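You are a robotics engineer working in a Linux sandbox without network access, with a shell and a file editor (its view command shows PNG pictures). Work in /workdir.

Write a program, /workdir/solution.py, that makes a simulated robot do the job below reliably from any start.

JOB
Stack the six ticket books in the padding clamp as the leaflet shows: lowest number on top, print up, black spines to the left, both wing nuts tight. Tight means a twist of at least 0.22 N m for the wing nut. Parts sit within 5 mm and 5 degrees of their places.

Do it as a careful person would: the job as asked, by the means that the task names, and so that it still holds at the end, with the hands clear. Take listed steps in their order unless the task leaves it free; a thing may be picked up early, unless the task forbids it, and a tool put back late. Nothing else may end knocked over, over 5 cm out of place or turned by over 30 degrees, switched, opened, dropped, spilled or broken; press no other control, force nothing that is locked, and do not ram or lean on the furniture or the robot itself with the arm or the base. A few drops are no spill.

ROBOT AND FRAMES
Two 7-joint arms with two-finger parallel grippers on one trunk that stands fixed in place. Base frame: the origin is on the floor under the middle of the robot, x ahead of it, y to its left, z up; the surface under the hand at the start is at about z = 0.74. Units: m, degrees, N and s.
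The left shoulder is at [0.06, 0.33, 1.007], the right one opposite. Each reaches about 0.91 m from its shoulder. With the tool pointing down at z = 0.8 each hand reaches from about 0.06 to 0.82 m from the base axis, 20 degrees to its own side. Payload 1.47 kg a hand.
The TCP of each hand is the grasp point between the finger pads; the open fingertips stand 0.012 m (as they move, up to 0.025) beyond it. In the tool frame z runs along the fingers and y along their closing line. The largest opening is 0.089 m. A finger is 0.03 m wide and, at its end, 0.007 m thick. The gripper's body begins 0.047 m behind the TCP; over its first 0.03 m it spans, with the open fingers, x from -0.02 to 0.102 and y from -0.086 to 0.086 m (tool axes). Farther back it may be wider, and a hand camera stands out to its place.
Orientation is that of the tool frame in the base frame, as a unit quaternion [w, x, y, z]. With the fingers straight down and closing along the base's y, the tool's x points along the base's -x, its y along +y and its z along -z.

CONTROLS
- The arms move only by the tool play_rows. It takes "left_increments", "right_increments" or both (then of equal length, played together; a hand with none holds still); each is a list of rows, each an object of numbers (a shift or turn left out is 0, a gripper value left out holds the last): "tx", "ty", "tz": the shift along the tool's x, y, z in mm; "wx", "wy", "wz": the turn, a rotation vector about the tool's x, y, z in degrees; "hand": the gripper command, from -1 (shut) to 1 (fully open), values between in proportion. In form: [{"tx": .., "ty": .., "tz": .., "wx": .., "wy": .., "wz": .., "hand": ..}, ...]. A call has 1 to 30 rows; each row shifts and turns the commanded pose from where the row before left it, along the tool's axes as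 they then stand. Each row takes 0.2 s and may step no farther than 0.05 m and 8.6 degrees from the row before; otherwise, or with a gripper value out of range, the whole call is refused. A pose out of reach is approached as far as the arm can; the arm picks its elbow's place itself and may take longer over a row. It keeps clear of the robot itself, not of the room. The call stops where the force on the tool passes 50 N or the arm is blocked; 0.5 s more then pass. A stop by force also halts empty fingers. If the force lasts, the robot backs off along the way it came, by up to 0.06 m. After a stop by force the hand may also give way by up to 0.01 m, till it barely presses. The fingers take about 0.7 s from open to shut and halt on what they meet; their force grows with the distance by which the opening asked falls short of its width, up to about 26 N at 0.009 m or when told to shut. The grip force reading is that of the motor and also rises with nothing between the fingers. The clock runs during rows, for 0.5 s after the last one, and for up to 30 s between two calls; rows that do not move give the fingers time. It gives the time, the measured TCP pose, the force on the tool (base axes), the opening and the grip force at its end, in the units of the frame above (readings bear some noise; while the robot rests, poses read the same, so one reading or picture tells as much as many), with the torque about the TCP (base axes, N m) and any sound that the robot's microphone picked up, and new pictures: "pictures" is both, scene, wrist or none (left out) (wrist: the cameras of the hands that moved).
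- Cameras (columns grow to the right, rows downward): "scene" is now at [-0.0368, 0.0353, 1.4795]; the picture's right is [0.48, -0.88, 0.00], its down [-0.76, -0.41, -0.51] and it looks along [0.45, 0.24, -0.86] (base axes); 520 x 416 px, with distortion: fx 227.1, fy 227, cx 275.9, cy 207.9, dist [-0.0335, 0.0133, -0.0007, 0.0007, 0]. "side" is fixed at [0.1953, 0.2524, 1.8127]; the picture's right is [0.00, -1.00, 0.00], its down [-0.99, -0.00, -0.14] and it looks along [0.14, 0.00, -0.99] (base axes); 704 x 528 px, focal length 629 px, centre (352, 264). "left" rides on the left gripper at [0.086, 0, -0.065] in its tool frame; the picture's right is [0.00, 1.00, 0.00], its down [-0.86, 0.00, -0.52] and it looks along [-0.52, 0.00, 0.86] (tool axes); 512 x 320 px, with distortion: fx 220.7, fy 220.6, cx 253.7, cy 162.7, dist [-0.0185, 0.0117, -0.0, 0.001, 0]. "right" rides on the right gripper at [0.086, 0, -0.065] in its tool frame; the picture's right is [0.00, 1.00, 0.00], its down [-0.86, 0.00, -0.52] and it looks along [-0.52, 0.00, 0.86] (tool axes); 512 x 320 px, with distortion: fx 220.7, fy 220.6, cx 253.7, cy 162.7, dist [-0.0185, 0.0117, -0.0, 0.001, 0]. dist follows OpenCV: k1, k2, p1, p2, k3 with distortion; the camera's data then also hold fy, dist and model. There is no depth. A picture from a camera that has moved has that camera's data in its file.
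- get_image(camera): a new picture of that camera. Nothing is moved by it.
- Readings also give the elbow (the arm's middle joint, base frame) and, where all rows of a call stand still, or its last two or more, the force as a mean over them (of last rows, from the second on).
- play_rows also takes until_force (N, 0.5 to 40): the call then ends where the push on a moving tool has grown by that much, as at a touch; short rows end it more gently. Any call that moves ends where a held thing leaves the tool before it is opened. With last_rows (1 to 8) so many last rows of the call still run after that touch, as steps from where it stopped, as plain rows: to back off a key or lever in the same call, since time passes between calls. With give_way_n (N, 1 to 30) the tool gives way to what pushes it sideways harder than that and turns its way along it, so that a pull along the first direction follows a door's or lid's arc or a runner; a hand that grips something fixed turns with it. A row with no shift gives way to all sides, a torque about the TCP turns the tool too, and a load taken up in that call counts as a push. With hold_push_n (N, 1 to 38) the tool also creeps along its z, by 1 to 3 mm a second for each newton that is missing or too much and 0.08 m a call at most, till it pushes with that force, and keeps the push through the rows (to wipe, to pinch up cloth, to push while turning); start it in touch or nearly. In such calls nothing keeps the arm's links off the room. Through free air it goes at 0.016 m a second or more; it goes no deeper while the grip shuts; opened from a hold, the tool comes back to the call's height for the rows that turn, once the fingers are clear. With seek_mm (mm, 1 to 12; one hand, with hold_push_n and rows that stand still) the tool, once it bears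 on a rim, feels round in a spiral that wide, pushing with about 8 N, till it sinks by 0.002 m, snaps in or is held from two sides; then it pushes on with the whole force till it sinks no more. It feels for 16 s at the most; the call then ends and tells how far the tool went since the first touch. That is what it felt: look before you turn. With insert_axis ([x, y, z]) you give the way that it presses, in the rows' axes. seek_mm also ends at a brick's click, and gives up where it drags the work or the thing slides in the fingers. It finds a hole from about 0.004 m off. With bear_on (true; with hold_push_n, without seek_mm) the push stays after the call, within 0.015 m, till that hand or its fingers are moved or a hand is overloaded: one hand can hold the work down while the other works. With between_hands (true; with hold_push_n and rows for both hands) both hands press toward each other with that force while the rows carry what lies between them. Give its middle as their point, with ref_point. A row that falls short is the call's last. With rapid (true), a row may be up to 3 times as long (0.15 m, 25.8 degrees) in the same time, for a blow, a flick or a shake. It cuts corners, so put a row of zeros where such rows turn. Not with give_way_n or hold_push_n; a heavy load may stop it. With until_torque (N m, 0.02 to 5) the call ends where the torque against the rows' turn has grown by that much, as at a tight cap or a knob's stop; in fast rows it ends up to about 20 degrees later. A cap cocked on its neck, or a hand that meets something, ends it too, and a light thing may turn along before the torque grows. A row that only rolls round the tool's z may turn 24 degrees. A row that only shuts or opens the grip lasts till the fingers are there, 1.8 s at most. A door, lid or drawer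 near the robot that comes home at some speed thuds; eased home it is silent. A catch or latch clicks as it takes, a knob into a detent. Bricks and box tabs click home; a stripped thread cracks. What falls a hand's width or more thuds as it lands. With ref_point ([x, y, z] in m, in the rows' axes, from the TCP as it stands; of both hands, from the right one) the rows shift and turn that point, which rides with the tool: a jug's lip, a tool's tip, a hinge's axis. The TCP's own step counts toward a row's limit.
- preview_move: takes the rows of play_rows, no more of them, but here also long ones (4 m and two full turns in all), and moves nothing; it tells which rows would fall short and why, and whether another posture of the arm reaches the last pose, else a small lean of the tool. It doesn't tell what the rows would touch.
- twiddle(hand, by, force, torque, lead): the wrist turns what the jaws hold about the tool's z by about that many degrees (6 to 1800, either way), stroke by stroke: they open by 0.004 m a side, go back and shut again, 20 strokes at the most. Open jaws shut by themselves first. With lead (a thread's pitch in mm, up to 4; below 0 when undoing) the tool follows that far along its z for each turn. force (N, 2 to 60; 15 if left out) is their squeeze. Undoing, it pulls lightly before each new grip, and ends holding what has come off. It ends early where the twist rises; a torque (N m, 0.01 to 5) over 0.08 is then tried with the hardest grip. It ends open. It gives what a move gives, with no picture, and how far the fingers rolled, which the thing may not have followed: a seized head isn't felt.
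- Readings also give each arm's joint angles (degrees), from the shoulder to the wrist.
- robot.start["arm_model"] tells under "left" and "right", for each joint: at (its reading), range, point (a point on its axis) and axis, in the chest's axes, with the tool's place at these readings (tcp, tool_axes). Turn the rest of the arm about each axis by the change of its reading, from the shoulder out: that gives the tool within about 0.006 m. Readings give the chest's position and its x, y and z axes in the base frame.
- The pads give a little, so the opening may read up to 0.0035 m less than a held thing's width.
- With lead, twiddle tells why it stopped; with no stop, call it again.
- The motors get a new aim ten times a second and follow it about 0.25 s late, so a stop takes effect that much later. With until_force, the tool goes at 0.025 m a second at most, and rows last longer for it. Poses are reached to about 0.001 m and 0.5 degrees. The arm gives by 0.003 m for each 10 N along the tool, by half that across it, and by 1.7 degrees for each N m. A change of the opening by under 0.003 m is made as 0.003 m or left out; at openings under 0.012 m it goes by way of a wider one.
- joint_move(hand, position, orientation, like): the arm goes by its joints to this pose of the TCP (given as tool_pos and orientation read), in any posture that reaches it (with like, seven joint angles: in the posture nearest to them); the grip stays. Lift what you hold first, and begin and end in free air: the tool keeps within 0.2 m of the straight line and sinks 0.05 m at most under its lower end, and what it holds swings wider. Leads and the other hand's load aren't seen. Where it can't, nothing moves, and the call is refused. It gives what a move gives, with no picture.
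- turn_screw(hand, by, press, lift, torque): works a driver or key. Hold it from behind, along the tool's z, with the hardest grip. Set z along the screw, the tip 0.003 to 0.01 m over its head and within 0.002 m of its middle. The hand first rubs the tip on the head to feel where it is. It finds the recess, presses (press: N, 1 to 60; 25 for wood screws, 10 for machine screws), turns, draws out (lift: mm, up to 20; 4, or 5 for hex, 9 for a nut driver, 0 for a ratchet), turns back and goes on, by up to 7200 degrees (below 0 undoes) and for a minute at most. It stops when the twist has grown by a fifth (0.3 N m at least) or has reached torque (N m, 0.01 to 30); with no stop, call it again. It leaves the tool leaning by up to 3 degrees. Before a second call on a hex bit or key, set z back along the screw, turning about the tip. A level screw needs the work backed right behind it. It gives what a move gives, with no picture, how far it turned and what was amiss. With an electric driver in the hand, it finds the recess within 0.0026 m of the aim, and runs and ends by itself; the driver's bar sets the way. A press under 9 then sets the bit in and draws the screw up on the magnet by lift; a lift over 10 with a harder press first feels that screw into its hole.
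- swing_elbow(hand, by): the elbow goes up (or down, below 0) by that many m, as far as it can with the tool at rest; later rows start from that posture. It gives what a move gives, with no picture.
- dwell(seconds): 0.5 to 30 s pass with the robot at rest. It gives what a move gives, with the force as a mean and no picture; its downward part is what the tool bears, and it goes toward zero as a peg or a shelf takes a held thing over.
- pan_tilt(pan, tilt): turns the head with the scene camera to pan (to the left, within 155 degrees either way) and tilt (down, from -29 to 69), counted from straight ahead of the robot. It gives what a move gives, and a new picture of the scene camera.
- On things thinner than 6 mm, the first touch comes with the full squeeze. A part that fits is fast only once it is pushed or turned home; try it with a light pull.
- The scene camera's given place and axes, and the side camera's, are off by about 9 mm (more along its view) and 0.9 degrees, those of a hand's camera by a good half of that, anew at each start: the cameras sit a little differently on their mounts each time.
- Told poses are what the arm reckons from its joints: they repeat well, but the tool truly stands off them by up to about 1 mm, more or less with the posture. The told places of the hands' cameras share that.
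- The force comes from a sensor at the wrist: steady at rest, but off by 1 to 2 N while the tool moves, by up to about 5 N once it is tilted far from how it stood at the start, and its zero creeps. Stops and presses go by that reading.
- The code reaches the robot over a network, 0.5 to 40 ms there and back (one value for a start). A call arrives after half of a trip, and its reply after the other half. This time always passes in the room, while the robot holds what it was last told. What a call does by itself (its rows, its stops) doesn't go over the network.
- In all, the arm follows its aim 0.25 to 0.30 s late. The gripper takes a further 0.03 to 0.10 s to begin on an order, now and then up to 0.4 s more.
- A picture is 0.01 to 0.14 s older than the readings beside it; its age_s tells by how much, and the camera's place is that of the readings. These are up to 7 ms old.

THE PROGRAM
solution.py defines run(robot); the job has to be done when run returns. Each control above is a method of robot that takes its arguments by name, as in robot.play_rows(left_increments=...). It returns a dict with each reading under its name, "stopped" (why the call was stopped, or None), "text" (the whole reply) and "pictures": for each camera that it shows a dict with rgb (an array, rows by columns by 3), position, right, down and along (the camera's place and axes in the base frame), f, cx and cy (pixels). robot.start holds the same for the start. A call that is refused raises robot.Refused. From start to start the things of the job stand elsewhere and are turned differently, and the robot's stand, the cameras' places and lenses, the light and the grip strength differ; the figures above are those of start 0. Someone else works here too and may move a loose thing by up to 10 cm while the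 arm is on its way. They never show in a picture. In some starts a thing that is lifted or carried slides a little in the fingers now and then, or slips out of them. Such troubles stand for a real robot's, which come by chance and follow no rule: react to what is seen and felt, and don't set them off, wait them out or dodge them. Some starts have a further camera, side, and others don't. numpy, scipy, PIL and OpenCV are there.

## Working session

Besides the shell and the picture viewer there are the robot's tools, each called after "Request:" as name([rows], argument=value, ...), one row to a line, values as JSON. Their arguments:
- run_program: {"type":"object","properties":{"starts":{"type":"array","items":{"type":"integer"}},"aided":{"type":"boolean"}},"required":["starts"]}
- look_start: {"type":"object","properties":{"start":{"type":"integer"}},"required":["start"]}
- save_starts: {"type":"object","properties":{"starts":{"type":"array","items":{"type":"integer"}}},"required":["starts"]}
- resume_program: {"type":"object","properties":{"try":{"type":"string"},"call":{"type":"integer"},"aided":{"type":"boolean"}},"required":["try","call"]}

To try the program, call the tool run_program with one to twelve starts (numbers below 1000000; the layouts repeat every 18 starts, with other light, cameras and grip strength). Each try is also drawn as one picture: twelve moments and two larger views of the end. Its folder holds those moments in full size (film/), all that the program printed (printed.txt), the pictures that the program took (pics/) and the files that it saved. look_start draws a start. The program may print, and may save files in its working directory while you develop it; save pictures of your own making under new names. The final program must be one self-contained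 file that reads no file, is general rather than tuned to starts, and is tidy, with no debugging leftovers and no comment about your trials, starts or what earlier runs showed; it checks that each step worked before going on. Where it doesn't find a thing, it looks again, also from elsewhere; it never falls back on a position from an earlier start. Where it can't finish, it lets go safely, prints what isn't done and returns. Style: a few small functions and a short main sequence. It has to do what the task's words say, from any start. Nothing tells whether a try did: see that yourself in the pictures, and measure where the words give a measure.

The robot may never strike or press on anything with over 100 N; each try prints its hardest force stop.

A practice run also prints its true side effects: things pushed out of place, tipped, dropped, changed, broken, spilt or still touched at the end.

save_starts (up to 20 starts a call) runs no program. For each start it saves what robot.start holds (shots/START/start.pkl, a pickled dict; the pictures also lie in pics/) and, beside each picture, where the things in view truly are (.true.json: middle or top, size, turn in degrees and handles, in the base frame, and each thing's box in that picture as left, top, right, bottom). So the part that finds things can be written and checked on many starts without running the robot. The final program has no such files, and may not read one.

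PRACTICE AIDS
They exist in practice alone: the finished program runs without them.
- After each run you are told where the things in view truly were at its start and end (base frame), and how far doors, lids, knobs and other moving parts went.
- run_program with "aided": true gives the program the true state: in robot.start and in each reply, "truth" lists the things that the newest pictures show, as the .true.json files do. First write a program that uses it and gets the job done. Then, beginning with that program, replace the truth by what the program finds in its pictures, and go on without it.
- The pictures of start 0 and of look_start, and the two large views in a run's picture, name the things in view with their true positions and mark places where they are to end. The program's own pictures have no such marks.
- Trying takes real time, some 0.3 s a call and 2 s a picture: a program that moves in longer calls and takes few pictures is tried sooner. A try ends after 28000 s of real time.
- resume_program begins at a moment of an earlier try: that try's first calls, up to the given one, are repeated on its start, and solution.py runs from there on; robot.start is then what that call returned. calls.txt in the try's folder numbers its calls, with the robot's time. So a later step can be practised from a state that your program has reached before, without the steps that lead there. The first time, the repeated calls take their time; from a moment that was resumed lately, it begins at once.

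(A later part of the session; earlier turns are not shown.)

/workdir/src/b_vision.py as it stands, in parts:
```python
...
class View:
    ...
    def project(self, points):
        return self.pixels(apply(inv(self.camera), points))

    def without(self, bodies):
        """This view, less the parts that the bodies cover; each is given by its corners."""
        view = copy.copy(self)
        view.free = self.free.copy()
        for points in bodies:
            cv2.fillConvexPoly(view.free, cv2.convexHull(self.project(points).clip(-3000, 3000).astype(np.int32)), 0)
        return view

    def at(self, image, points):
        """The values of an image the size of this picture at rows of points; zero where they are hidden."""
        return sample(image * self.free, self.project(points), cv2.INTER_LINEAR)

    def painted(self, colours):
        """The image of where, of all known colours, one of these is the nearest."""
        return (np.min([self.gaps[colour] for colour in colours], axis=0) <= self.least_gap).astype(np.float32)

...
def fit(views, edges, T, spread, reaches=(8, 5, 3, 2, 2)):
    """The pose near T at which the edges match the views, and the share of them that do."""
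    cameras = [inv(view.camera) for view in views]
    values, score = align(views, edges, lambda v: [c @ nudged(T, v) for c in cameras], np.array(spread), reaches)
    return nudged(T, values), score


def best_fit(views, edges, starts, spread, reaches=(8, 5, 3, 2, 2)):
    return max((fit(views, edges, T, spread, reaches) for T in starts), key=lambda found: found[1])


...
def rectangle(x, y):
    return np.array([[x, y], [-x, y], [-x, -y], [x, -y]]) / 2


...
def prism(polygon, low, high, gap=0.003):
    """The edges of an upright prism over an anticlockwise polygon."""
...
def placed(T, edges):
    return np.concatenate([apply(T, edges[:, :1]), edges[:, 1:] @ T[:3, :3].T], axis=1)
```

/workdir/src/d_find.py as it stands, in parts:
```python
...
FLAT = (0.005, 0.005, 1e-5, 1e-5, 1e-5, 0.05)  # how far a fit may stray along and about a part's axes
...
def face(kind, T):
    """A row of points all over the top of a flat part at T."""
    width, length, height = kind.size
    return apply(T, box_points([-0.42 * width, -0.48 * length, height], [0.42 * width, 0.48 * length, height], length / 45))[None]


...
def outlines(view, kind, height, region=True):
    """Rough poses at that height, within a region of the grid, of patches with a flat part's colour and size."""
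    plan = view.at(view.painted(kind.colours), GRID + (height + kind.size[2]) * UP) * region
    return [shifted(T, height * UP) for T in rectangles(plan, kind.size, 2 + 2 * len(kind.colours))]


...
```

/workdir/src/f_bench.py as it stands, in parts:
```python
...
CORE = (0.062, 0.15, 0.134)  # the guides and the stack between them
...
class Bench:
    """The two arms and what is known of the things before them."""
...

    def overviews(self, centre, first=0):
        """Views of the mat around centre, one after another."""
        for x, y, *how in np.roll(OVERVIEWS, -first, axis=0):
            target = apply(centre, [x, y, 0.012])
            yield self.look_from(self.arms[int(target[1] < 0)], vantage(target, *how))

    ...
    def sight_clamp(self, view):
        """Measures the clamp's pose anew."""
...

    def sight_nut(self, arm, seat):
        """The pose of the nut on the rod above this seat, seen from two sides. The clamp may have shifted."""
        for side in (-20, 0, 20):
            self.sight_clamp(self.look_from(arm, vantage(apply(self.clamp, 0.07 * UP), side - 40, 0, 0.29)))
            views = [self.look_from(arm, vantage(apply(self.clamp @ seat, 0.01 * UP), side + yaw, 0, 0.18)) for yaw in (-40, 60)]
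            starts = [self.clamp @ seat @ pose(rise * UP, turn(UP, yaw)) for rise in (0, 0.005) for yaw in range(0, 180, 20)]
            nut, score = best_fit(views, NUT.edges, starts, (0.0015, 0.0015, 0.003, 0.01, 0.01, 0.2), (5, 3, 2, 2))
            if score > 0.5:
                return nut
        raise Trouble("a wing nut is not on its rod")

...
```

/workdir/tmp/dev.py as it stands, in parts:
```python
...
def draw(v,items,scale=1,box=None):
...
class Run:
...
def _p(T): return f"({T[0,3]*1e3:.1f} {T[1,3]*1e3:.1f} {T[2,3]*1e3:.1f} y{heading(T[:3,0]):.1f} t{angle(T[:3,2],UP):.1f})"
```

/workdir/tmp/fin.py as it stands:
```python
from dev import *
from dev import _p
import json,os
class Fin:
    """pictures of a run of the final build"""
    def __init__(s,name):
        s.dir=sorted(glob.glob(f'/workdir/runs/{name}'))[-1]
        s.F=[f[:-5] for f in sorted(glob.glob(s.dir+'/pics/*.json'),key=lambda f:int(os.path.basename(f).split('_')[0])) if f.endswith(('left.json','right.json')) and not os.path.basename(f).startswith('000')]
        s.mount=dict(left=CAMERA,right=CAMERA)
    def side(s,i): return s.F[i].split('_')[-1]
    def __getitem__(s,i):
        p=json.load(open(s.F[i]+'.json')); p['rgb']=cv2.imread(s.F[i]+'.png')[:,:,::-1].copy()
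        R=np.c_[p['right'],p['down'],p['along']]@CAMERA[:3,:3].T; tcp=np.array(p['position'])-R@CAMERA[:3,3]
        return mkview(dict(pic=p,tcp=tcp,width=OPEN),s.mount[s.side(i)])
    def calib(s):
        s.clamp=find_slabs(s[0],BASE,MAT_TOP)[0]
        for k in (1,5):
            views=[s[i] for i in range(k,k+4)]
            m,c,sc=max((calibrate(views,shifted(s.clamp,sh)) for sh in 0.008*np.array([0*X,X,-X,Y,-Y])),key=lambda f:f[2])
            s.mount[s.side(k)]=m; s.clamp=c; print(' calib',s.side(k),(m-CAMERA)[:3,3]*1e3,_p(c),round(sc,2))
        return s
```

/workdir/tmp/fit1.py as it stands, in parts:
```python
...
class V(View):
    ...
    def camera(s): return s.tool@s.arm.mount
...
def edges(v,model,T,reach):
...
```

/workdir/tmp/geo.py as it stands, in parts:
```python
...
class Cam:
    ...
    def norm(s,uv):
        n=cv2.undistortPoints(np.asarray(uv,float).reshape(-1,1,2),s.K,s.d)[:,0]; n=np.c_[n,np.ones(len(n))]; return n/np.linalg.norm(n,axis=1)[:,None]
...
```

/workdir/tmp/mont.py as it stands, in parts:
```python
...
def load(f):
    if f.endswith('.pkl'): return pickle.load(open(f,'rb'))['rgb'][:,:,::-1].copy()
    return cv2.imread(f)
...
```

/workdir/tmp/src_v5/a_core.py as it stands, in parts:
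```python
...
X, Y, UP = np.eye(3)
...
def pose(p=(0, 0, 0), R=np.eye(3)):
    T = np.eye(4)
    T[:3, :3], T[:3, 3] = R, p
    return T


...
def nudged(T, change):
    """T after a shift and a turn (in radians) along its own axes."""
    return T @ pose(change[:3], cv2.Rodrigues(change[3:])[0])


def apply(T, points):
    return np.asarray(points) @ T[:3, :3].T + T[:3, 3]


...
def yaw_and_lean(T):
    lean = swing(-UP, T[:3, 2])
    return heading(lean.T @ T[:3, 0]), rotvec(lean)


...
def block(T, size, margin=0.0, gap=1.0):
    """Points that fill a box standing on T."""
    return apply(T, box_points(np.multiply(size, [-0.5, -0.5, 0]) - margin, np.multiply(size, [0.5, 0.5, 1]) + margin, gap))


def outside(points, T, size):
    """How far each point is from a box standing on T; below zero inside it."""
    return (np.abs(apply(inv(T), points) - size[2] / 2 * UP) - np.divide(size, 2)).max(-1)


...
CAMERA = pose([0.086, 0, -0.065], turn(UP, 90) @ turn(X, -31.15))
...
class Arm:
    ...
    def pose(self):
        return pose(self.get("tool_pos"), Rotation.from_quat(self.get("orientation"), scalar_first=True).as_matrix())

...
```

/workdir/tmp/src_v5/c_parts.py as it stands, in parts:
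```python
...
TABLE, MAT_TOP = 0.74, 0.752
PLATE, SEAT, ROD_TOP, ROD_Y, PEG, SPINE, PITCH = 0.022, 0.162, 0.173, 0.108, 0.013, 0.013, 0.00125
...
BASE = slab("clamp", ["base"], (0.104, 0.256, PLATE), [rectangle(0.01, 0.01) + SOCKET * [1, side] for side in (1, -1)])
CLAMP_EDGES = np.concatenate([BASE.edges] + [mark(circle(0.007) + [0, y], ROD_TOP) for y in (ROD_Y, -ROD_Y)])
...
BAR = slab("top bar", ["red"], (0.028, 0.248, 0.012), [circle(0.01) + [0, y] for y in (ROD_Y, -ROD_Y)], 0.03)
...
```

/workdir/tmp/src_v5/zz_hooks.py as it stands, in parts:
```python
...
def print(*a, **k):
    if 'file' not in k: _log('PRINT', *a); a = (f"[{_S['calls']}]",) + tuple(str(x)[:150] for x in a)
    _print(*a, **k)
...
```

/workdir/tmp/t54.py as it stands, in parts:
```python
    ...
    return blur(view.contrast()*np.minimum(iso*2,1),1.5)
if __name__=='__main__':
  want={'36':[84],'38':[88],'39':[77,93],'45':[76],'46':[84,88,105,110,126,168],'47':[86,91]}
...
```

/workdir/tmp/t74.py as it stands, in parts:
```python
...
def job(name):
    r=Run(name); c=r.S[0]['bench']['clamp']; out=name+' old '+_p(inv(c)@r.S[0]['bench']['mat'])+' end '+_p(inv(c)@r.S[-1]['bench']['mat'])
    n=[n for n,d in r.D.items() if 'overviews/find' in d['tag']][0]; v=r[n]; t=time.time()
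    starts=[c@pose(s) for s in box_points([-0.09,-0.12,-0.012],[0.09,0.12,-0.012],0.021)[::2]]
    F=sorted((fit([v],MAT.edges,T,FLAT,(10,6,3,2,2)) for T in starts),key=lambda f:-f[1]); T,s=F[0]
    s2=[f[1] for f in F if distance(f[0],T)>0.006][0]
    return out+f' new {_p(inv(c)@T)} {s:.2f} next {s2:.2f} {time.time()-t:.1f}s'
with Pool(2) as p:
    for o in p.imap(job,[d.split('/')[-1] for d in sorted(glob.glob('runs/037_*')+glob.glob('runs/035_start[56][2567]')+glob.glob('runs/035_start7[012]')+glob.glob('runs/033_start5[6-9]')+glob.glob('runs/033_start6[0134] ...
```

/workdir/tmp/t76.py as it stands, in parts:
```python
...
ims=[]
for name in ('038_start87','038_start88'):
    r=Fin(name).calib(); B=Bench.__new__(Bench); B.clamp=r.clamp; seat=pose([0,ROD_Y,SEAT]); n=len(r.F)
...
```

View /workdir/tmp/a.png

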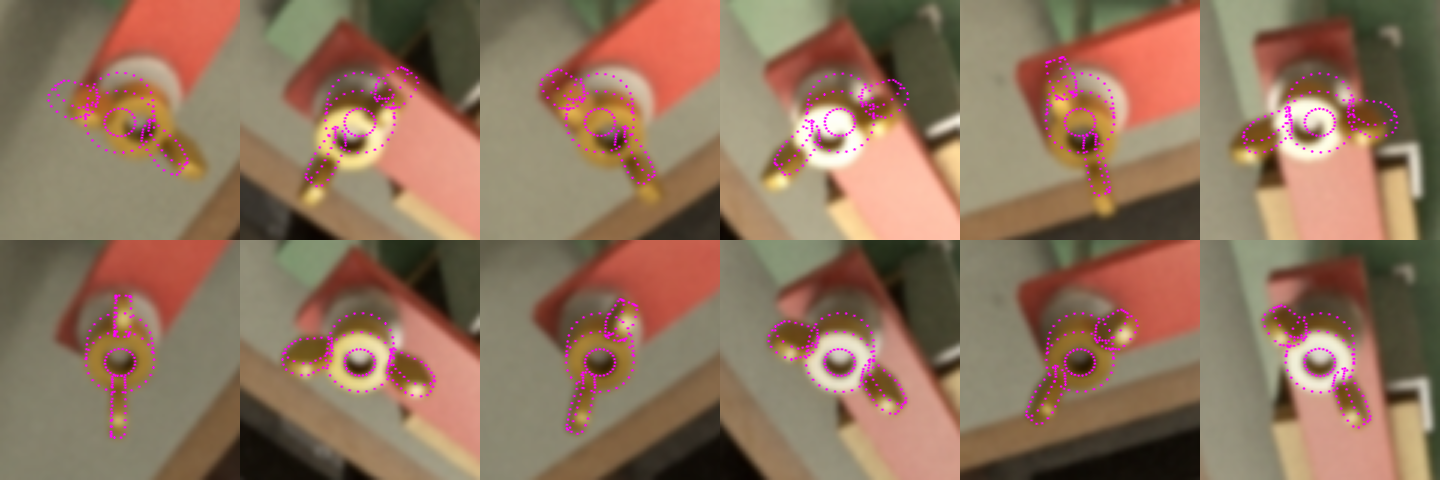

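```bash
cd /workdir && cat > tmp/t77.py <<'EOF'
from fin import *
from fin import _p
ims=[]
for name in ('038_start87','038_start88'):
    r=Fin(name).calib(); B=Bench.__new__(Bench); B.clamp=r.clamp; n=len(r.F)
    for i in range(9,n):
        v=r[i]; tgt=v.project(apply(r.clamp,0.07*UP)); d=norm(v.camera[:3,3]-apply(r.clamp,0.07*UP))
        near=abs(d-0.2915)<0.01 and norm(tgt-v.centre-[0,-22])<8; over=d>0.36
        if near or over:
            w=v.without([block(B.clamp @ pose(PLATE * UP), np.subtract(CORE, PLATE * UP))]); s=fit([w], CLAMP_EDGES, B.clamp, FLAT, (5, 3, 2, 2))[1]
            ok=B.sight_clamp(v)
            if i>n-60: print(i,r.side(i),'near' if near else 'over',f'yaw {yaw_and_lean(v.tool)[0]:.0f}',_p(B.clamp),round(s,2))
            if i in (n-9,n-3): ims.append(draw(w,[(CLAMP_EDGES,B.clamp)],3,(apply(r.clamp,0.05*UP),240)))
cv2.imwrite('tmp/a.png',np.vstack([np.hstack(ims[:2]),np.hstack(ims[2:])]))
EOF
python tmp/t77.py
```

```text
 calib left [-1.37  2.33  2.57] (417.0 189.9 752.0 y-0.0 t0.0) 0.75
 calib right [ 2.28 -3.75 -8.65] (416.9 190.1 752.0 y0.1 t0.0) 0.86
70 left over yaw 0 (416.9 190.1 752.0 y-0.1 t0.0) 0.74
71 left near yaw -90 (416.6 190.2 752.0 y0.2 t0.0) 0.67
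75 left over yaw 0 (417.1 190.2 752.0 y0.0 t0.0) 0.59
77 left over yaw -90 (417.3 195.9 752.0 y-0.9 t0.0) 0.91
78 left over yaw -0 (417.3 195.9 752.0 y-0.9 t0.0) 0.0
83 left over yaw 0 (417.1 196.4 752.0 y-0.1 t0.0) 0.52
85 left over yaw 90 (419.7 190.6 752.0 y-0.5 t0.0) 0.63
86 left over yaw -0 (420.8 189.2 752.0 y0.4 t0.0) 0.84
87 left near yaw 90 (417.4 189.5 752.0 y0.0 t0.0) 0.73
88 left over yaw 21 (417.4 189.5 752.0 y0.0 t0.0) 0.23
89 left over yaw -0 (417.3 190.3 752.0 y0.2 t0.0) 0.59
90 left over yaw 120 (415.4 186.7 752.0 y-0.6 t0.0) 0.76
92 left over yaw 30 (420.8 184.7 752.0 y0.0 t0.0) 0.59
93 left near yaw -15 (420.4 189.8 752.0 y-0.1 t0.0) 0.49
94 left over yaw 90 (420.6 184.0 752.0 y-0.7 t0.0) 0.56
97 left over yaw -0 (417.4 188.5 752.0 y-0.2 t0.0) 0.58
98 left over yaw -60 (417.4 188.5 752.0 y-0.2 t0.0) 0.0
99 left over yaw 120 (417.9 188.7 752.0 y0.7 t0.0) 0.54
100 left over yaw 30 (419.9 188.1 752.0 y-0.6 t0.0) 0.74
101 left over yaw 81 (421.6 189.6 752.0 y-1.4 t0.0) 0.51
102 left over yaw 0 (419.8 189.1 752.0 y-1.5 t0.0) 0.42
106 left near yaw -120 (416.9 190.6 752.0 y0.5 t0.0) 0.61
110 left over yaw 0 (417.4 190.4 752.0 y-0.1 t0.0) 0.66
112 left over yaw -120 (415.3 191.6 752.0 y1.4 t0.0) 0.55
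113 left over yaw -30 (415.6 190.3 752.0 y0.8 t0.0) 0.73
114 left near yaw 0 (417.1 189.4 752.0 y0.1 t0.0) 0.56
115 left over yaw -153 (417.8 189.0 752.0 y0.3 t0.0) 0.79
118 left near yaw -60 (419.9 190.5 752.0 y-1.9 t0.0) 0.52
121 left near yaw -40 (419.3 190.3 752.0 y-1.3 t0.0) 0.49
124 left near yaw -20 (418.5 189.7 752.0 y-1.1 t0.0) 0.53
 calib left [-0.31  2.62 -1.12] (367.7 240.2 752.0 y0.0 t0.0) 0.75
 calib right [-5.67 -4.31  4.44] (367.4 238.9 752.0 y0.1 t0.0) 0.8
59 left over yaw -0 (368.0 240.5 752.0 y0.0 t0.0) 0.71
60 left over yaw -30 (372.7 240.0 752.0 y1.3 t0.0) 0.47
61 left near yaw 90 (367.3 239.4 752.0 y0.2 t0.0) 0.83
62 left over yaw 94 (367.3 239.4 752.0 y0.2 t0.0) 0.17
65 left over yaw -0 (367.7 240.1 752.0 y-0.0 t0.0) 0.69
66 left near yaw 90 (367.4 239.2 752.0 y0.2 t0.0) 0.7
70 left over yaw -0 (367.8 239.8 752.0 y0.1 t0.0) 0.66
71 left near yaw -90 (367.5 240.8 752.0 y0.1 t0.0) 0.66
75 left over yaw 0 (367.5 240.3 752.0 y0.1 t0.0) 0.6
77 left over yaw -150 (368.4 243.2 752.0 y-0.0 t0.0) 0.83
78 left over yaw -60 (366.7 239.2 752.0 y-0.2 t0.0) 0.77
79 left near yaw -30 (367.0 240.4 752.0 y0.0 t0.0) 0.68
80 left over yaw -143 (367.0 240.4 752.0 y0.0 t0.0) 0.01
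83 left over yaw -0 (367.9 239.9 752.0 y0.2 t0.0) 0.58
84 left over yaw 120 (364.1 238.5 752.0 y-1.1 t0.0) 0.8
86 left over yaw 30 (365.1 235.2 752.0 y-0.6 t0.0) 0.51
87 left near yaw 15 (366.9 240.1 752.0 y0.2 t0.0) 0.65
88 left over yaw 0 (368.0 240.6 752.0 y0.3 t0.0) 0.75
91 left over yaw 0 (368.2 239.8 752.0 y-0.0 t0.0) 0.56
92 left over yaw 30 (370.9 238.1 752.0 y-0.3 t0.0) 0.55
93 left over yaw 180 (370.9 238.1 752.0 y-0.3 t0.0) 0.21
95 left near yaw -60 (372.0 240.8 752.0 y-0.7 t0.0) 0.56
96 left over yaw 118 (372.0 240.8 752.0 y-0.7 t0.0) 0.13
99 left over yaw 0 (368.2 240.8 752.0 y-0.1 t0.0) 0.55
101 left over yaw -120 (367.8 241.5 752.0 y-0.3 t0.0) 0.58
102 left over yaw -30 (366.1 239.5 752.0 y1.3 t0.0) 0.75
103 left near yaw -60 (366.8 240.7 752.0 y-0.3 t0.0) 0.5
104 left over yaw -42 (366.8 240.7 752.0 y-0.3 t0.0) 0.2
107 left near yaw -60 (367.3 241.1 752.0 y-0.6 t0.0) 0.48
110 left near yaw -40 (366.8 241.0 752.0 y-0.1 t0.0) 0.59
113 left near yaw -20 (366.9 240.7 752.0 y0.0 t0.0) 0.7
```

View /workdir/tmp/a.png

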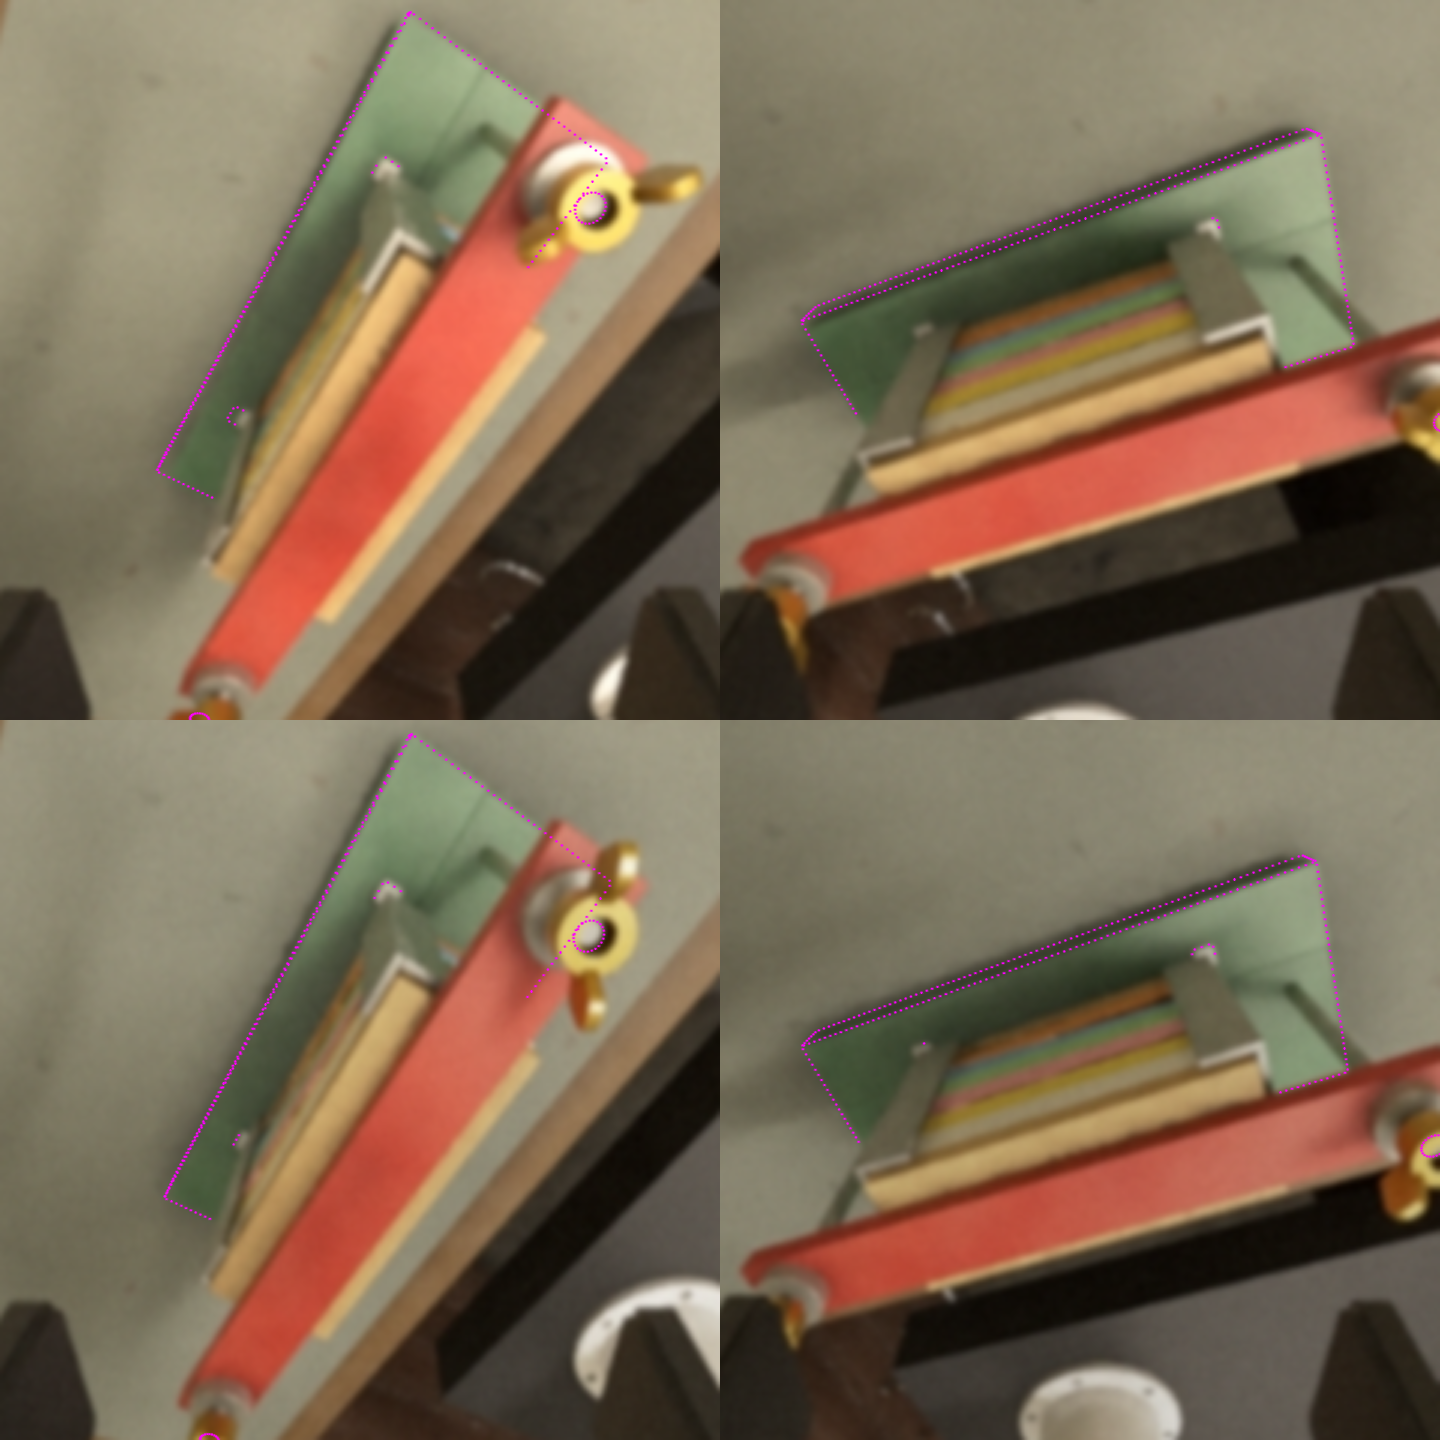

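```bash
cd /workdir && cat > tmp/t78.py <<'EOF'
from fin import *
from fin import _p
from multiprocessing import Pool
BAR_LEVEL=0.142
BARRED=np.r_[CLAMP_EDGES,placed(pose(BAR_LEVEL*UP),prism(rectangle(*BAR.size[:2]),0,BAR.size[2]))]
def unhidden(edges,eye,boxes):
    rays=np.linspace(edges[:,0],eye,60)[2:]
    return edges[np.min([outside(rays,*box).min(0) for box in boxes],axis=0)>0]
def old(v,c):
    w=v.without([block(c @ pose(PLATE * UP), np.subtract(CORE, PLATE * UP))]); return fit([w],CLAMP_EDGES,c,FLAT,(5,3,2,2))
def new(v,c,reaches=(5,3,2,2),multi=False):
    boxes=[(pose(PLATE*UP),(0.062,0.15,BAR_LEVEL-PLATE)),(pose(BAR_LEVEL*UP),np.add(BAR.size,[0.004,0.004,0]))]
    E=unhidden(BARRED,apply(inv(c),v.camera[:3,3]),boxes)
    return best_fit([v],E,[c@pose(0.003*w) for w in ([0*X,X,-X,Y,-Y] if multi else [0*X])],FLAT,reaches)
def err(c,ref): return max(norm(apply(c,[0,y,0])-apply(ref,[0,y,0])) for y in (ROD_Y,-ROD_Y))*1e3
def job(name):
    rng=np.random.default_rng(1); out=[]
    if name.startswith('038'):
        r=Fin(name).calib(); ref=r.clamp; V=[]
        for i in range(60,len(r.F)):
            v=r[i]; tgt=v.project(apply(ref,0.07*UP)); d=norm(v.camera[:3,3]-apply(ref,0.07*UP))
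            near=abs(d-0.2915)<0.01 and norm(tgt-v.centre-[0,-22])<10; over=norm(yaw_and_lean(v.tool)[1])>25 and d>0.36
            if (near or over) and fit([v],BAR.edges,ref@pose(BAR_LEVEL*UP),FLAT)[1]>0.4 and v.at(v.painted(['red']),face(BAR,ref@pose(BAR_LEVEL*UP))).mean()>0.2: V.append(('near' if near else 'over',v))
    else:
        r=Run(name); ref=r.S[0]['bench']['clamp']
        if len(r.S)<11: return []
        c0=r.S[10]['S']['calls']
        V=[('near' if 'overviews' not in d['tag'] else 'over',r[n]) for n,d in r.D.items() if d['call']>c0 and (d['tag'].startswith(('bring','overviews/find')) or d['tag'].startswith('sight_nut') and d['tcp'][2]>1.005)]
    for kind,v in V[:14]:
        for k in range(4):
            c=ref if k==0 else nudged(ref,rng.normal(0,[0.002,0.002,0,0,0,0.012]))
            row=[]
            for f in (old,new,lambda v,c:new(v,c,(8,5,3,2,2)),lambda v,c:new(v,c,(5,3,2,2),True)):
                T,s=f(v,c); row+=[err(T,ref),s]
            out.append((name,kind,k,round(yaw_and_lean(v.tool)[0]),*row))
    return out
if __name__=='__main__':
    with Pool(2) as p: R=[x for o in p.map(job,[d.split('/')[-1] for d in sorted(glob.glob('runs/037_*')+glob.glob('runs/038_*'))]) for x in o]
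    pickle.dump(R,open('tmp/t78.pkl','wb'))
    for kind in ('near','over'):
      for pert in (0,1):
        A=np.array([r[4:] for r in R if r[1]==kind and (r[2]>0)==pert]); print(kind,'perturbed' if pert else 'exact',len(A))
        for j,n in enumerate(('old','joint','joint wide','joint multi')):
            print('   ',n.ljust(12),'err pct 50/90/99/100',np.percentile(A[:,2*j],[50,90,99,100]),'>2.5mm',(A[:,2*j]>2.5).sum(),'score 0/5/50',np.percentile(A[:,2*j+1],[0,5,50]))
EOF
python tmp/t78.py 2>&1 | grep -v calib
```

```text
near exact 183
    old          err pct 50/90/99/100 [1.48 2.53 3.73 4.93] >2.5mm 20 score 0/5/50 [0.45 0.5  0.65]
    joint        err pct 50/90/99/100 [1.19 2.58 3.9  4.26] >2.5mm 23 score 0/5/50 [0.55 0.6  0.7 ]
    joint wide   err pct 50/90/99/100 [1.2  2.6  3.89 4.22] >2.5mm 23 score 0/5/50 [0.55 0.6  0.7 ]
    joint multi  err pct 50/90/99/100 [1.26 2.61 3.91 4.26] >2.5mm 22 score 0/5/50 [0.56 0.6  0.7 ]
near perturbed 549
    old          err pct 50/90/99/100 [1.68 4.84 7.05 8.55] >2.5mm 144 score 0/5/50 [0.23 0.45 0.63]
    joint        err pct 50/90/99/100 [ 1.4   3.34  6.13 10.69] >2.5mm 118 score 0/5/50 [0.22 0.42 0.68]
    joint wide   err pct 50/90/99/100 [1.28 2.75 5.13 6.12] >2.5mm 81 score 0/5/50 [0.32 0.57 0.69]
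    joint multi  err pct 50/90/99/100 [1.25 2.67 4.23 6.36] >2.5mm 69 score 0/5/50 [0.45 0.6  0.7 ]
over exact 148
    old          err pct 50/90/99/100 [1.45 2.43 3.08 3.22] >2.5mm 11 score 0/5/50 [0.47 0.52 0.63]
    joint        err pct 50/90/99/100 [1.21 2.81 3.86 4.26] >2.5mm 28 score 0/5/50 [0.57 0.62 0.73]
    joint wide   err pct 50/90/99/100 [1.22 2.82 3.86 4.26] >2.5mm 31 score 0/5/50 [0.56 0.62 0.73]
    joint multi  err pct 50/90/99/100 [1.23 2.83 3.83 4.16] >2.5mm 28 score 0/5/50 [0.58 0.62 0.73]
over perturbed 444
    old          err pct 50/90/99/100 [1.47 2.56 5.25 8.7 ] >2.5mm 49 score 0/5/50 [0.35 0.52 0.62]
    joint        err pct 50/90/99/100 [1.22 2.82 3.95 5.51] >2.5mm 88 score 0/5/50 [0.33 0.61 0.72]
    joint wide   err pct 50/90/99/100 [1.22 2.84 3.96 4.27] >2.5mm 92 score 0/5/50 [0.57 0.61 0.72]
    joint multi  err pct 50/90/99/100 [1.21 2.83 3.9  4.13] >2.5mm 87 score 0/5/50 [0.57 0.62 0.73]
```

```bash
cd /workdir && cat > tmp/t79.py <<'EOF'
from t78 import *
from t78 import _p
BASES={0:(.367,.24),1:(.417,.14),2:(.367,.14),3:(.417,.19),4:(.467,.09),5:(.417,.24),6:(.367,.19),7:(.367,.24),8:(.367,.24),16:(.367,.24),9:(.417,.19),15:(.417,.19),10:(.467,.19),14:(.467,.19),11:(.467,.24),12:(.367,.29),13:(.417,.29),17:(.417,.09)}
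if __name__=='__main__':
    R=pickle.load(open('tmp/t78.pkl','rb'))
    for name in sorted({r[0] for r in R}):
        A=[r for r in R if r[0]==name and r[2]==0]
        ref=Run(name).S[0]['bench']['clamp'] if name<'038' else np.eye(4)
        print(name,_p(ref),' '.join(f'{r[1][0]}{r[3]}:{r[4]:.1f}/{r[6]:.1f}' for r in A))
EOF
python tmp/t79.py
```

```text
037_start68 (467.3 189.4 752.0 y-0.1 t0.0) o0:2.5/2.6 n-15:1.9/1.9 o0:3.0/2.9 n-75:2.2/1.7 o0:3.1/2.7 n-120:2.6/1.9 o0:3.1/2.7 n60:1.4/1.7 n-60:2.2/1.6 n-60:2.0/1.8 n40:1.7/1.7 n-40:2.3/1.7 n-40:2.0/1.7 n60:1.8/1.7
037_start69 (417.3 189.9 752.0 y0.4 t0.0) o0:1.4/1.6 n60:1.4/1.7 o0:0.7/1.4 n90:1.4/1.7 o0:1.7/1.2 n-60:1.8/1.7 o0:1.7/1.5 o0:1.6/1.1 o0:1.5/2.0 o0:1.6/1.8 o0:2.2/2.3 o90:1.9/1.6 o-90:1.8/1.7 o0:1.6/1.3
037_start73 (417.8 139.9 752.0 y0.1 t0.0) o0:2.9/3.7 n46:0.9/0.8 o0:2.7/3.1 n-14:2.7/3.0 o0:2.0/4.0 n60:1.0/0.7 o0:3.2/4.3 n0:2.8/3.0 n-60:1.5/3.7 n-60:1.7/1.8 n40:2.4/2.1 n-60:3.0/3.8 n-60:3.4/4.3 n40:4.9/4.2
037_start74 (366.9 139.4 752.0 y0.0 t0.0) o0:1.7/1.9 n44:0.7/0.8 o0:1.8/2.2 o0:1.7/2.0 n-15:2.2/1.9 o0:2.7/2.5 n-61:2.2/1.7 o0:1.9/1.8 n-1:2.2/2.1 n-60:2.4/1.6 n-60:2.4/2.4 n40:2.6/2.5 n-60:2.4/1.9 n-60:1.9/1.6
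037_start75 (417.0 189.7 752.0 y-0.0 t0.0) o0:1.0/1.1 o0:1.3/1.1 n-45:0.3/0.6 o0:1.1/1.1 o0:1.1/0.9 n15:0.3/0.8 o0:1.3/1.2 o0:1.1/1.3 o0:1.3/0.9 o0:1.5/0.9 o0:1.2/1.0 o0:1.3/1.1 o0:1.4/1.1 o0:1.1/1.0
037_start76 (466.7 90.9 752.0 y0.3 t0.0) o0:0.9/1.1 o0:0.8/1.1 n0:0.7/1.3 o0:1.2/1.2 o0:1.3/1.3 n-45:0.6/1.2 o0:1.5/1.5 o0:1.8/1.7 o0:1.6/1.7 n60:1.0/0.6 o0:0.6/0.6 n0:0.8/1.0 n-60:0.6/0.4 n-60:1.3/1.9
037_start77 (417.2 239.6 752.0 y-0.3 t0.0) o0:0.9/1.3 n45:1.0/0.8 o0:1.8/0.3 n0:1.0/0.7 o0:0.9/0.2 n60:1.5/0.1 o0:1.7/0.9 n0:1.0/1.1 n-60:1.7/1.1 n-60:0.9/0.9 n40:2.1/1.0 n-60:1.8/0.9 n-60:0.8/0.5 n40:1.8/0.9
037_start78 (367.6 191.1 752.0 y-0.0 t0.0) o0:1.1/1.1 n60:0.7/0.4 o0:1.4/0.9 n0:1.2/1.1 o0:1.9/0.9 n-60:1.9/1.3 o0:1.4/0.4 n0:1.1/1.1 n-60:1.7/1.4 n-60:1.6/2.0 n40:2.3/1.8 n-60:1.9/1.6 n-60:1.7/1.6 n40:1.2/1.7
037_start79 (366.7 240.2 752.0 y0.2 t0.0) o0:0.4/0.5 n-30:0.7/0.3 o0:0.6/0.6 n15:0.5/0.4 o0:1.4/0.5 n60:0.7/0.6 o0:1.2/0.6 o0:1.2/0.7 n0:0.2/0.2 n-60:0.6/0.4 n-60:0.4/0.2 n40:1.5/0.9 n-60:0.4/0.5 n-60:0.5/0.3
037_start80 (368.0 240.4 752.0 y0.4 t0.0) o0:1.0/1.1 n75:1.2/1.1 o0:0.9/2.1 n15:1.3/1.4 o0:0.8/1.1 n-60:1.7/1.7 o0:0.7/1.2 n-60:1.3/1.4 n-60:1.5/1.6 n-60:1.0/1.6 n40:2.4/1.5 n-60:1.5/1.2 n-60:1.8/1.1 n40:1.9/1.7
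037_start81 (417.3 189.7 752.0 y0.0 t0.0) o0:1.4/1.1 o0:0.8/0.8 n45:1.1/0.9 o0:1.0/1.0 n-15:0.6/0.8 o0:1.4/0.9 n-60:1.2/1.7 o0:1.9/1.3 n59:1.6/1.0 n-60:1.7/1.5 n-60:0.7/0.4 n40:1.3/1.0 n-60:1.4/1.4 n-60:1.1/1.4
037_start82 (467.8 189.5 752.0 y-0.1 t0.0) o0:2.0/2.9 o0:2.1/2.7 n-104:3.3/3.3 o0:1.9/3.0 o0:2.0/3.2 o0:1.7/3.1 n-14:2.9/3.3 o0:1.4/2.4 o0:1.7/2.6 n-59:3.1/2.7 o0:1.7/2.7 o0:1.4/3.3 n61:2.5/2.5 o0:1.7/3.3
038_start83 (0.0 0.0 0.0 y0.0 t0.0) o0:2.0/1.5 n-90:1.5/1.3 o0:2.3/1.8 o0:2.3/1.4 n90:2.0/1.7 o0:2.2/1.3 o0:1.8/1.4 n-60:0.7/1.2 o0:1.3/1.5 o0:1.4/1.2 n0:1.5/0.7 n-60:1.0/0.6 n-60:1.2/0.7 n-60:0.9/0.6
038_start84 (0.0 0.0 0.0 y0.0 t0.0) o0:1.4/0.9 o0:1.4/1.2 n-90:0.2/0.2 n0:0.6/0.5 o0:1.6/1.1 n0:0.7/0.5 n-60:0.7/0.2 n-60:0.2/0.1 n-60:0.5/0.5 n-61:0.5/0.6 n-60:0.5/1.0 n-60:0.2/0.8 n-60:0.3/0.8
038_start85 (0.0 0.0 0.0 y0.0 t0.0) o0:0.5/0.4 n-30:0.6/0.7 o0:0.6/0.7 n-90:0.9/1.0 o0:2.2/0.6 n0:0.3/0.1 o0:1.8/1.1 n-61:1.3/0.9 n-60:1.2/1.1 n-60:1.3/1.1 n-60:1.5/1.1 n-60:1.3/1.1 n-60:1.5/1.3 n-61:1.6/1.5
038_start86 (0.0 0.0 0.0 y0.0 t0.0) o0:2.4/2.8 n30:2.3/2.6 o0:2.6/3.4 n75:1.6/2.2 o0:2.3/2.8 n-120:3.5/3.0 o0:2.4/2.5 n60:1.4/2.1 n-60:2.6/2.7 n-60:2.3/2.7 n-60:2.5/2.8 n-60:2.5/2.8 n-60:2.0/2.5 n-60:2.6/3.0
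038_start87 (0.0 0.0 0.0 y0.0 t0.0) o0:0.4/0.5 o0:0.5/0.6 n90:0.8/0.6 o0:0.5/0.7 n-15:0.7/0.5 o0:1.5/0.4 o0:1.9/0.5 n-120:0.9/0.4 o0:1.0/0.3 n0:0.8/0.8 n-60:4.9/0.7 n-40:0.4/0.2 n-20:0.9/0.8
038_start88 (0.0 0.0 0.0 y0.0 t0.0) o0:1.3/1.2 n-30:1.6/1.5 o0:1.2/0.8 n15:1.4/1.2 o0:1.3/1.0 n-60:2.0/1.4 o0:2.2/1.8 n-60:2.3/1.6 n-60:2.3/1.5 n-40:2.3/1.9 n-20:1.9/1.7
038_start89 (0.0 0.0 0.0 y0.0 t0.0) o0:1.1/0.4 n120:1.7/0.9 o0:0.9/0.3 n-105:0.8/0.8 o0:1.6/0.8 n-30:0.6/0.6 o0:1.7/1.2 o0:1.5/1.0 o0:1.5/0.9 n-61:1.1/0.7 o0:1.5/0.8 n59:1.5/0.9 n-60:1.2/0.7 n-60:1.1/0.8
038_start90 (0.0 0.0 0.0 y0.0 t0.0) o0:1.7/1.8 n-60:2.8/2.4 o0:2.1/2.5 o0:2.4/2.8 o0:2.7/2.9 o0:2.2/2.6 o0:1.5/2.3 o0:1.6/2.3 o0:2.4/2.8 n0:2.2/2.1 o0:2.6/2.8 n60:2.5/2.6 o0:2.0/2.6 n0:2.3/2.2
038_start91 (0.0 0.0 0.0 y0.0 t0.0) o0:0.7/0.6 n-45:0.3/0.3 o0:1.2/1.0 n61:1.5/0.5 o0:1.3/1.1 n60:1.7/0.7 o0:1.1/0.9 n1:0.5/0.3 n-60:1.3/0.5 n-60:1.2/0.3 n-60:1.0/0.3 n-60:1.6/0.2 n-60:0.7/0.4 n-60:1.4/0.5
038_start92 (0.0 0.0 0.0 y0.0 t0.0) o0:2.5/2.6 n60:1.3/0.5 o0:2.3/2.3 o0:2.3/2.4 n-15:2.2/3.0 o0:1.7/1.9 n-61:2.1/2.6 o0:2.0/1.9 n-1:2.1/2.8 n-60:1.6/2.3 n-60:2.5/2.6 n-60:2.6/2.3 n-60:2.1/2.2 n-60:2.2/1.8
038_start93 (0.0 0.0 0.0 y0.0 t0.0) o0:0.4/0.9 o0:0.3/0.6 n-15:1.3/1.0 o0:1.1/0.9 o0:0.8/0.6 n-15:1.1/0.8 o0:0.4/0.5 o0:0.5/0.5 o0:1.1/0.6 o0:0.9/0.7 o0:0.8/0.5 n0:1.5/0.9 o0:1.0/1.0 n60:1.3/0.6
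038_start94 (0.0 0.0 0.0 y0.0 t0.0) o0:1.2/1.2 o0:1.3/1.4 n60:1.9/1.1 o0:0.5/0.9 o0:0.8/2.3 n-30:1.5/1.8 o0:0.6/1.6 o0:0.4/1.9 n60:1.3/1.3 o0:1.4/2.1 o0:1.0/2.2 n0:2.0/1.7 n-60:2.7/2.2 n-60:2.6/2.2
```

```bash
cd /workdir && cat > tmp/t80.py <<'EOF'
from t78 import *
from t78 import _p
def oldsight(v,c):
    w=v.without([block(c @ pose(PLATE * UP), np.subtract(CORE, PLATE * UP))]); T,s=fit([w],CLAMP_EDGES,c,FLAT,(5,3,2,2))
    if s<0.4: T,s=best_fit([w],CLAMP_EDGES,[T]+outlines(w,BASE,MAT_TOP),FLAT); print('   (fallback)')
    return (T if s>0.4 else c),s
for name in ('038_start88','038_start87'):
    r=Fin(name).calib(); c=c2=ref=r.clamp; n=len(r.F)
    for i in range(10,n):
        v=r[i]; tgt=v.project(apply(ref,0.07*UP)); d=norm(v.camera[:3,3]-apply(ref,0.07*UP))
        near=abs(d-0.2915)<0.012 and norm(tgt-v.centre-[0,-22])<12; over=norm(yaw_and_lean(v.tool)[1])>25 and d>0.36 and abs(yaw_and_lean(v.tool)[0])<3
        if near or over:
            c,s=oldsight(v,c)
            if i>n-42: c2,s2=new(v,c2,(8,5,3,2,2)); print(i,'near' if near else 'over',f'{yaw_and_lean(v.tool)[0]:.0f}','old',_p(c),round(s,2),'joint',_p(c2),round(s2,2))
        if i in (n-9,n-6,n-3):
            R=v.tool[:3,:3]; print('      aimed at',(v.camera@np.r_[0,-0.029,0.29,1])[:3]*1e3,'next',(r[i+1].camera@np.r_[0,-0.018,0.18,1])[:3]*1e3, 'told', (r[i+1].tool@CAMERA@np.r_[0,-0.018,0.18,1])[:3]*1e3)
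EOF
python tmp/t80.py
```

```text
 calib left [-0.31  2.62 -1.12] (367.7 240.2 752.0 y0.0 t0.0) 0.75
 calib right [-5.67 -4.31  4.44] (367.4 238.9 752.0 y0.1 t0.0) 0.8
75 over 0 old (367.5 240.2 752.0 y0.1 t0.0) 0.6 joint (367.2 240.1 752.0 y0.2 t0.0) 0.75
79 near -30 old (367.0 240.4 752.0 y0.0 t0.0) 0.68 joint (367.4 240.4 752.0 y0.1 t0.0) 0.75
83 over -0 old (367.9 239.9 752.0 y0.2 t0.0) 0.58 joint (367.4 239.6 752.0 y0.3 t0.0) 0.7
87 near 15 old (366.9 240.1 752.0 y0.2 t0.0) 0.64 joint (367.2 240.0 752.0 y0.2 t0.0) 0.64
91 over 0 old (368.2 239.8 752.0 y-0.0 t0.0) 0.56 joint (367.2 239.7 752.0 y0.3 t0.0) 0.63
95 near -60 old (367.0 240.6 752.0 y-0.2 t0.0) 0.51 joint (367.4 240.2 752.0 y-0.1 t0.0) 0.59
99 over 0 old (368.1 240.9 752.0 y-0.1 t0.0) 0.54 joint (367.2 240.9 752.0 y0.3 t0.0) 0.64
103 near -60 old (368.4 241.2 752.0 y-1.4 t0.0) 0.44 joint (367.2 240.4 752.0 y-0.2 t0.0) 0.59
107 near -60 old (369.8 241.3 752.0 y-2.1 t0.0) 0.49 joint (367.6 240.5 752.0 y-0.2 t0.0) 0.56
      aimed at [361.97 241.83 824.02] next [369.51 349.7  925.91] told [373.63 349.34 923.79]
110 near -40 old (369.5 241.1 752.0 y-1.5 t0.0) 0.46 joint (367.0 240.7 752.0 y0.0 t0.0) 0.68
      aimed at [363.81 240.24 824.4 ] next [367.85 346.97 926.03] told [371.85 348.05 923.9 ]
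113 near -20 old (369.3 241.1 752.0 y-1.3 t0.0) 0.57 joint (367.2 240.6 752.0 y0.0 t0.0) 0.68
      aimed at [365.46 238.13 825.22] next [368.64 346.19 926.33] told [372.03 348.57 924.22]
 calib left [-1.37  2.33  2.57] (417.0 189.9 752.0 y-0.0 t0.0) 0.75
 calib right [ 2.28 -3.75 -8.65] (416.9 190.1 752.0 y0.1 t0.0) 0.86
87 near 90 old (417.2 189.5 752.0 y-0.0 t0.0) 0.7 joint (416.9 189.6 752.0 y0.3 t0.0) 0.67
89 over -0 old (417.3 190.3 752.0 y0.2 t0.0) 0.59 joint (416.8 190.4 752.0 y0.4 t0.0) 0.7
93 near -15 old (416.7 189.6 752.0 y0.0 t0.0) 0.59 joint (416.8 189.6 752.0 y0.2 t0.0) 0.64
97 over -0 old (417.5 189.0 752.0 y-0.2 t0.0) 0.59 joint (417.1 189.8 752.0 y0.1 t0.0) 0.71
102 over 0 old (418.1 189.8 752.0 y-0.3 t0.0) 0.51 joint (417.2 190.2 752.0 y0.2 t0.0) 0.64
106 near -120 old (416.9 190.6 752.0 y0.5 t0.0) 0.61 joint (416.9 190.5 752.0 y0.2 t0.0) 0.7
110 over 0 old (417.5 190.4 752.0 y-0.1 t0.0) 0.66 joint (417.1 190.2 752.0 y0.1 t0.0) 0.74
114 near 0 old (417.1 189.4 752.0 y0.1 t0.0) 0.56 joint (417.1 189.3 752.0 y0.0 t0.0) 0.68
118 near -60 old (419.5 190.4 752.0 y-1.7 t0.0) 0.49 joint (417.2 190.0 752.0 y-0.1 t0.0) 0.6
      aimed at [416.54 186.19 818.36] next [421.16 296.8  921.29] told [423.41 298.21 924.55]
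121 near -40 old (419.1 190.3 752.0 y-1.3 t0.0) 0.49 joint (416.9 190.1 752.0 y0.0 t0.0) 0.68
      aimed at [418.93 188.02 819.32] next [420.49 295.35 920.84] told [422.12 297.46 924.09]
124 near -20 old (418.5 189.7 752.0 y-1.1 t0.0) 0.52 joint (416.9 189.4 752.0 y0.0 t0.0) 0.67
      aimed at [419.31 186.7  818.8 ] next [419.96 295.32 920.99] told [420.79 297.85 924.25]
```

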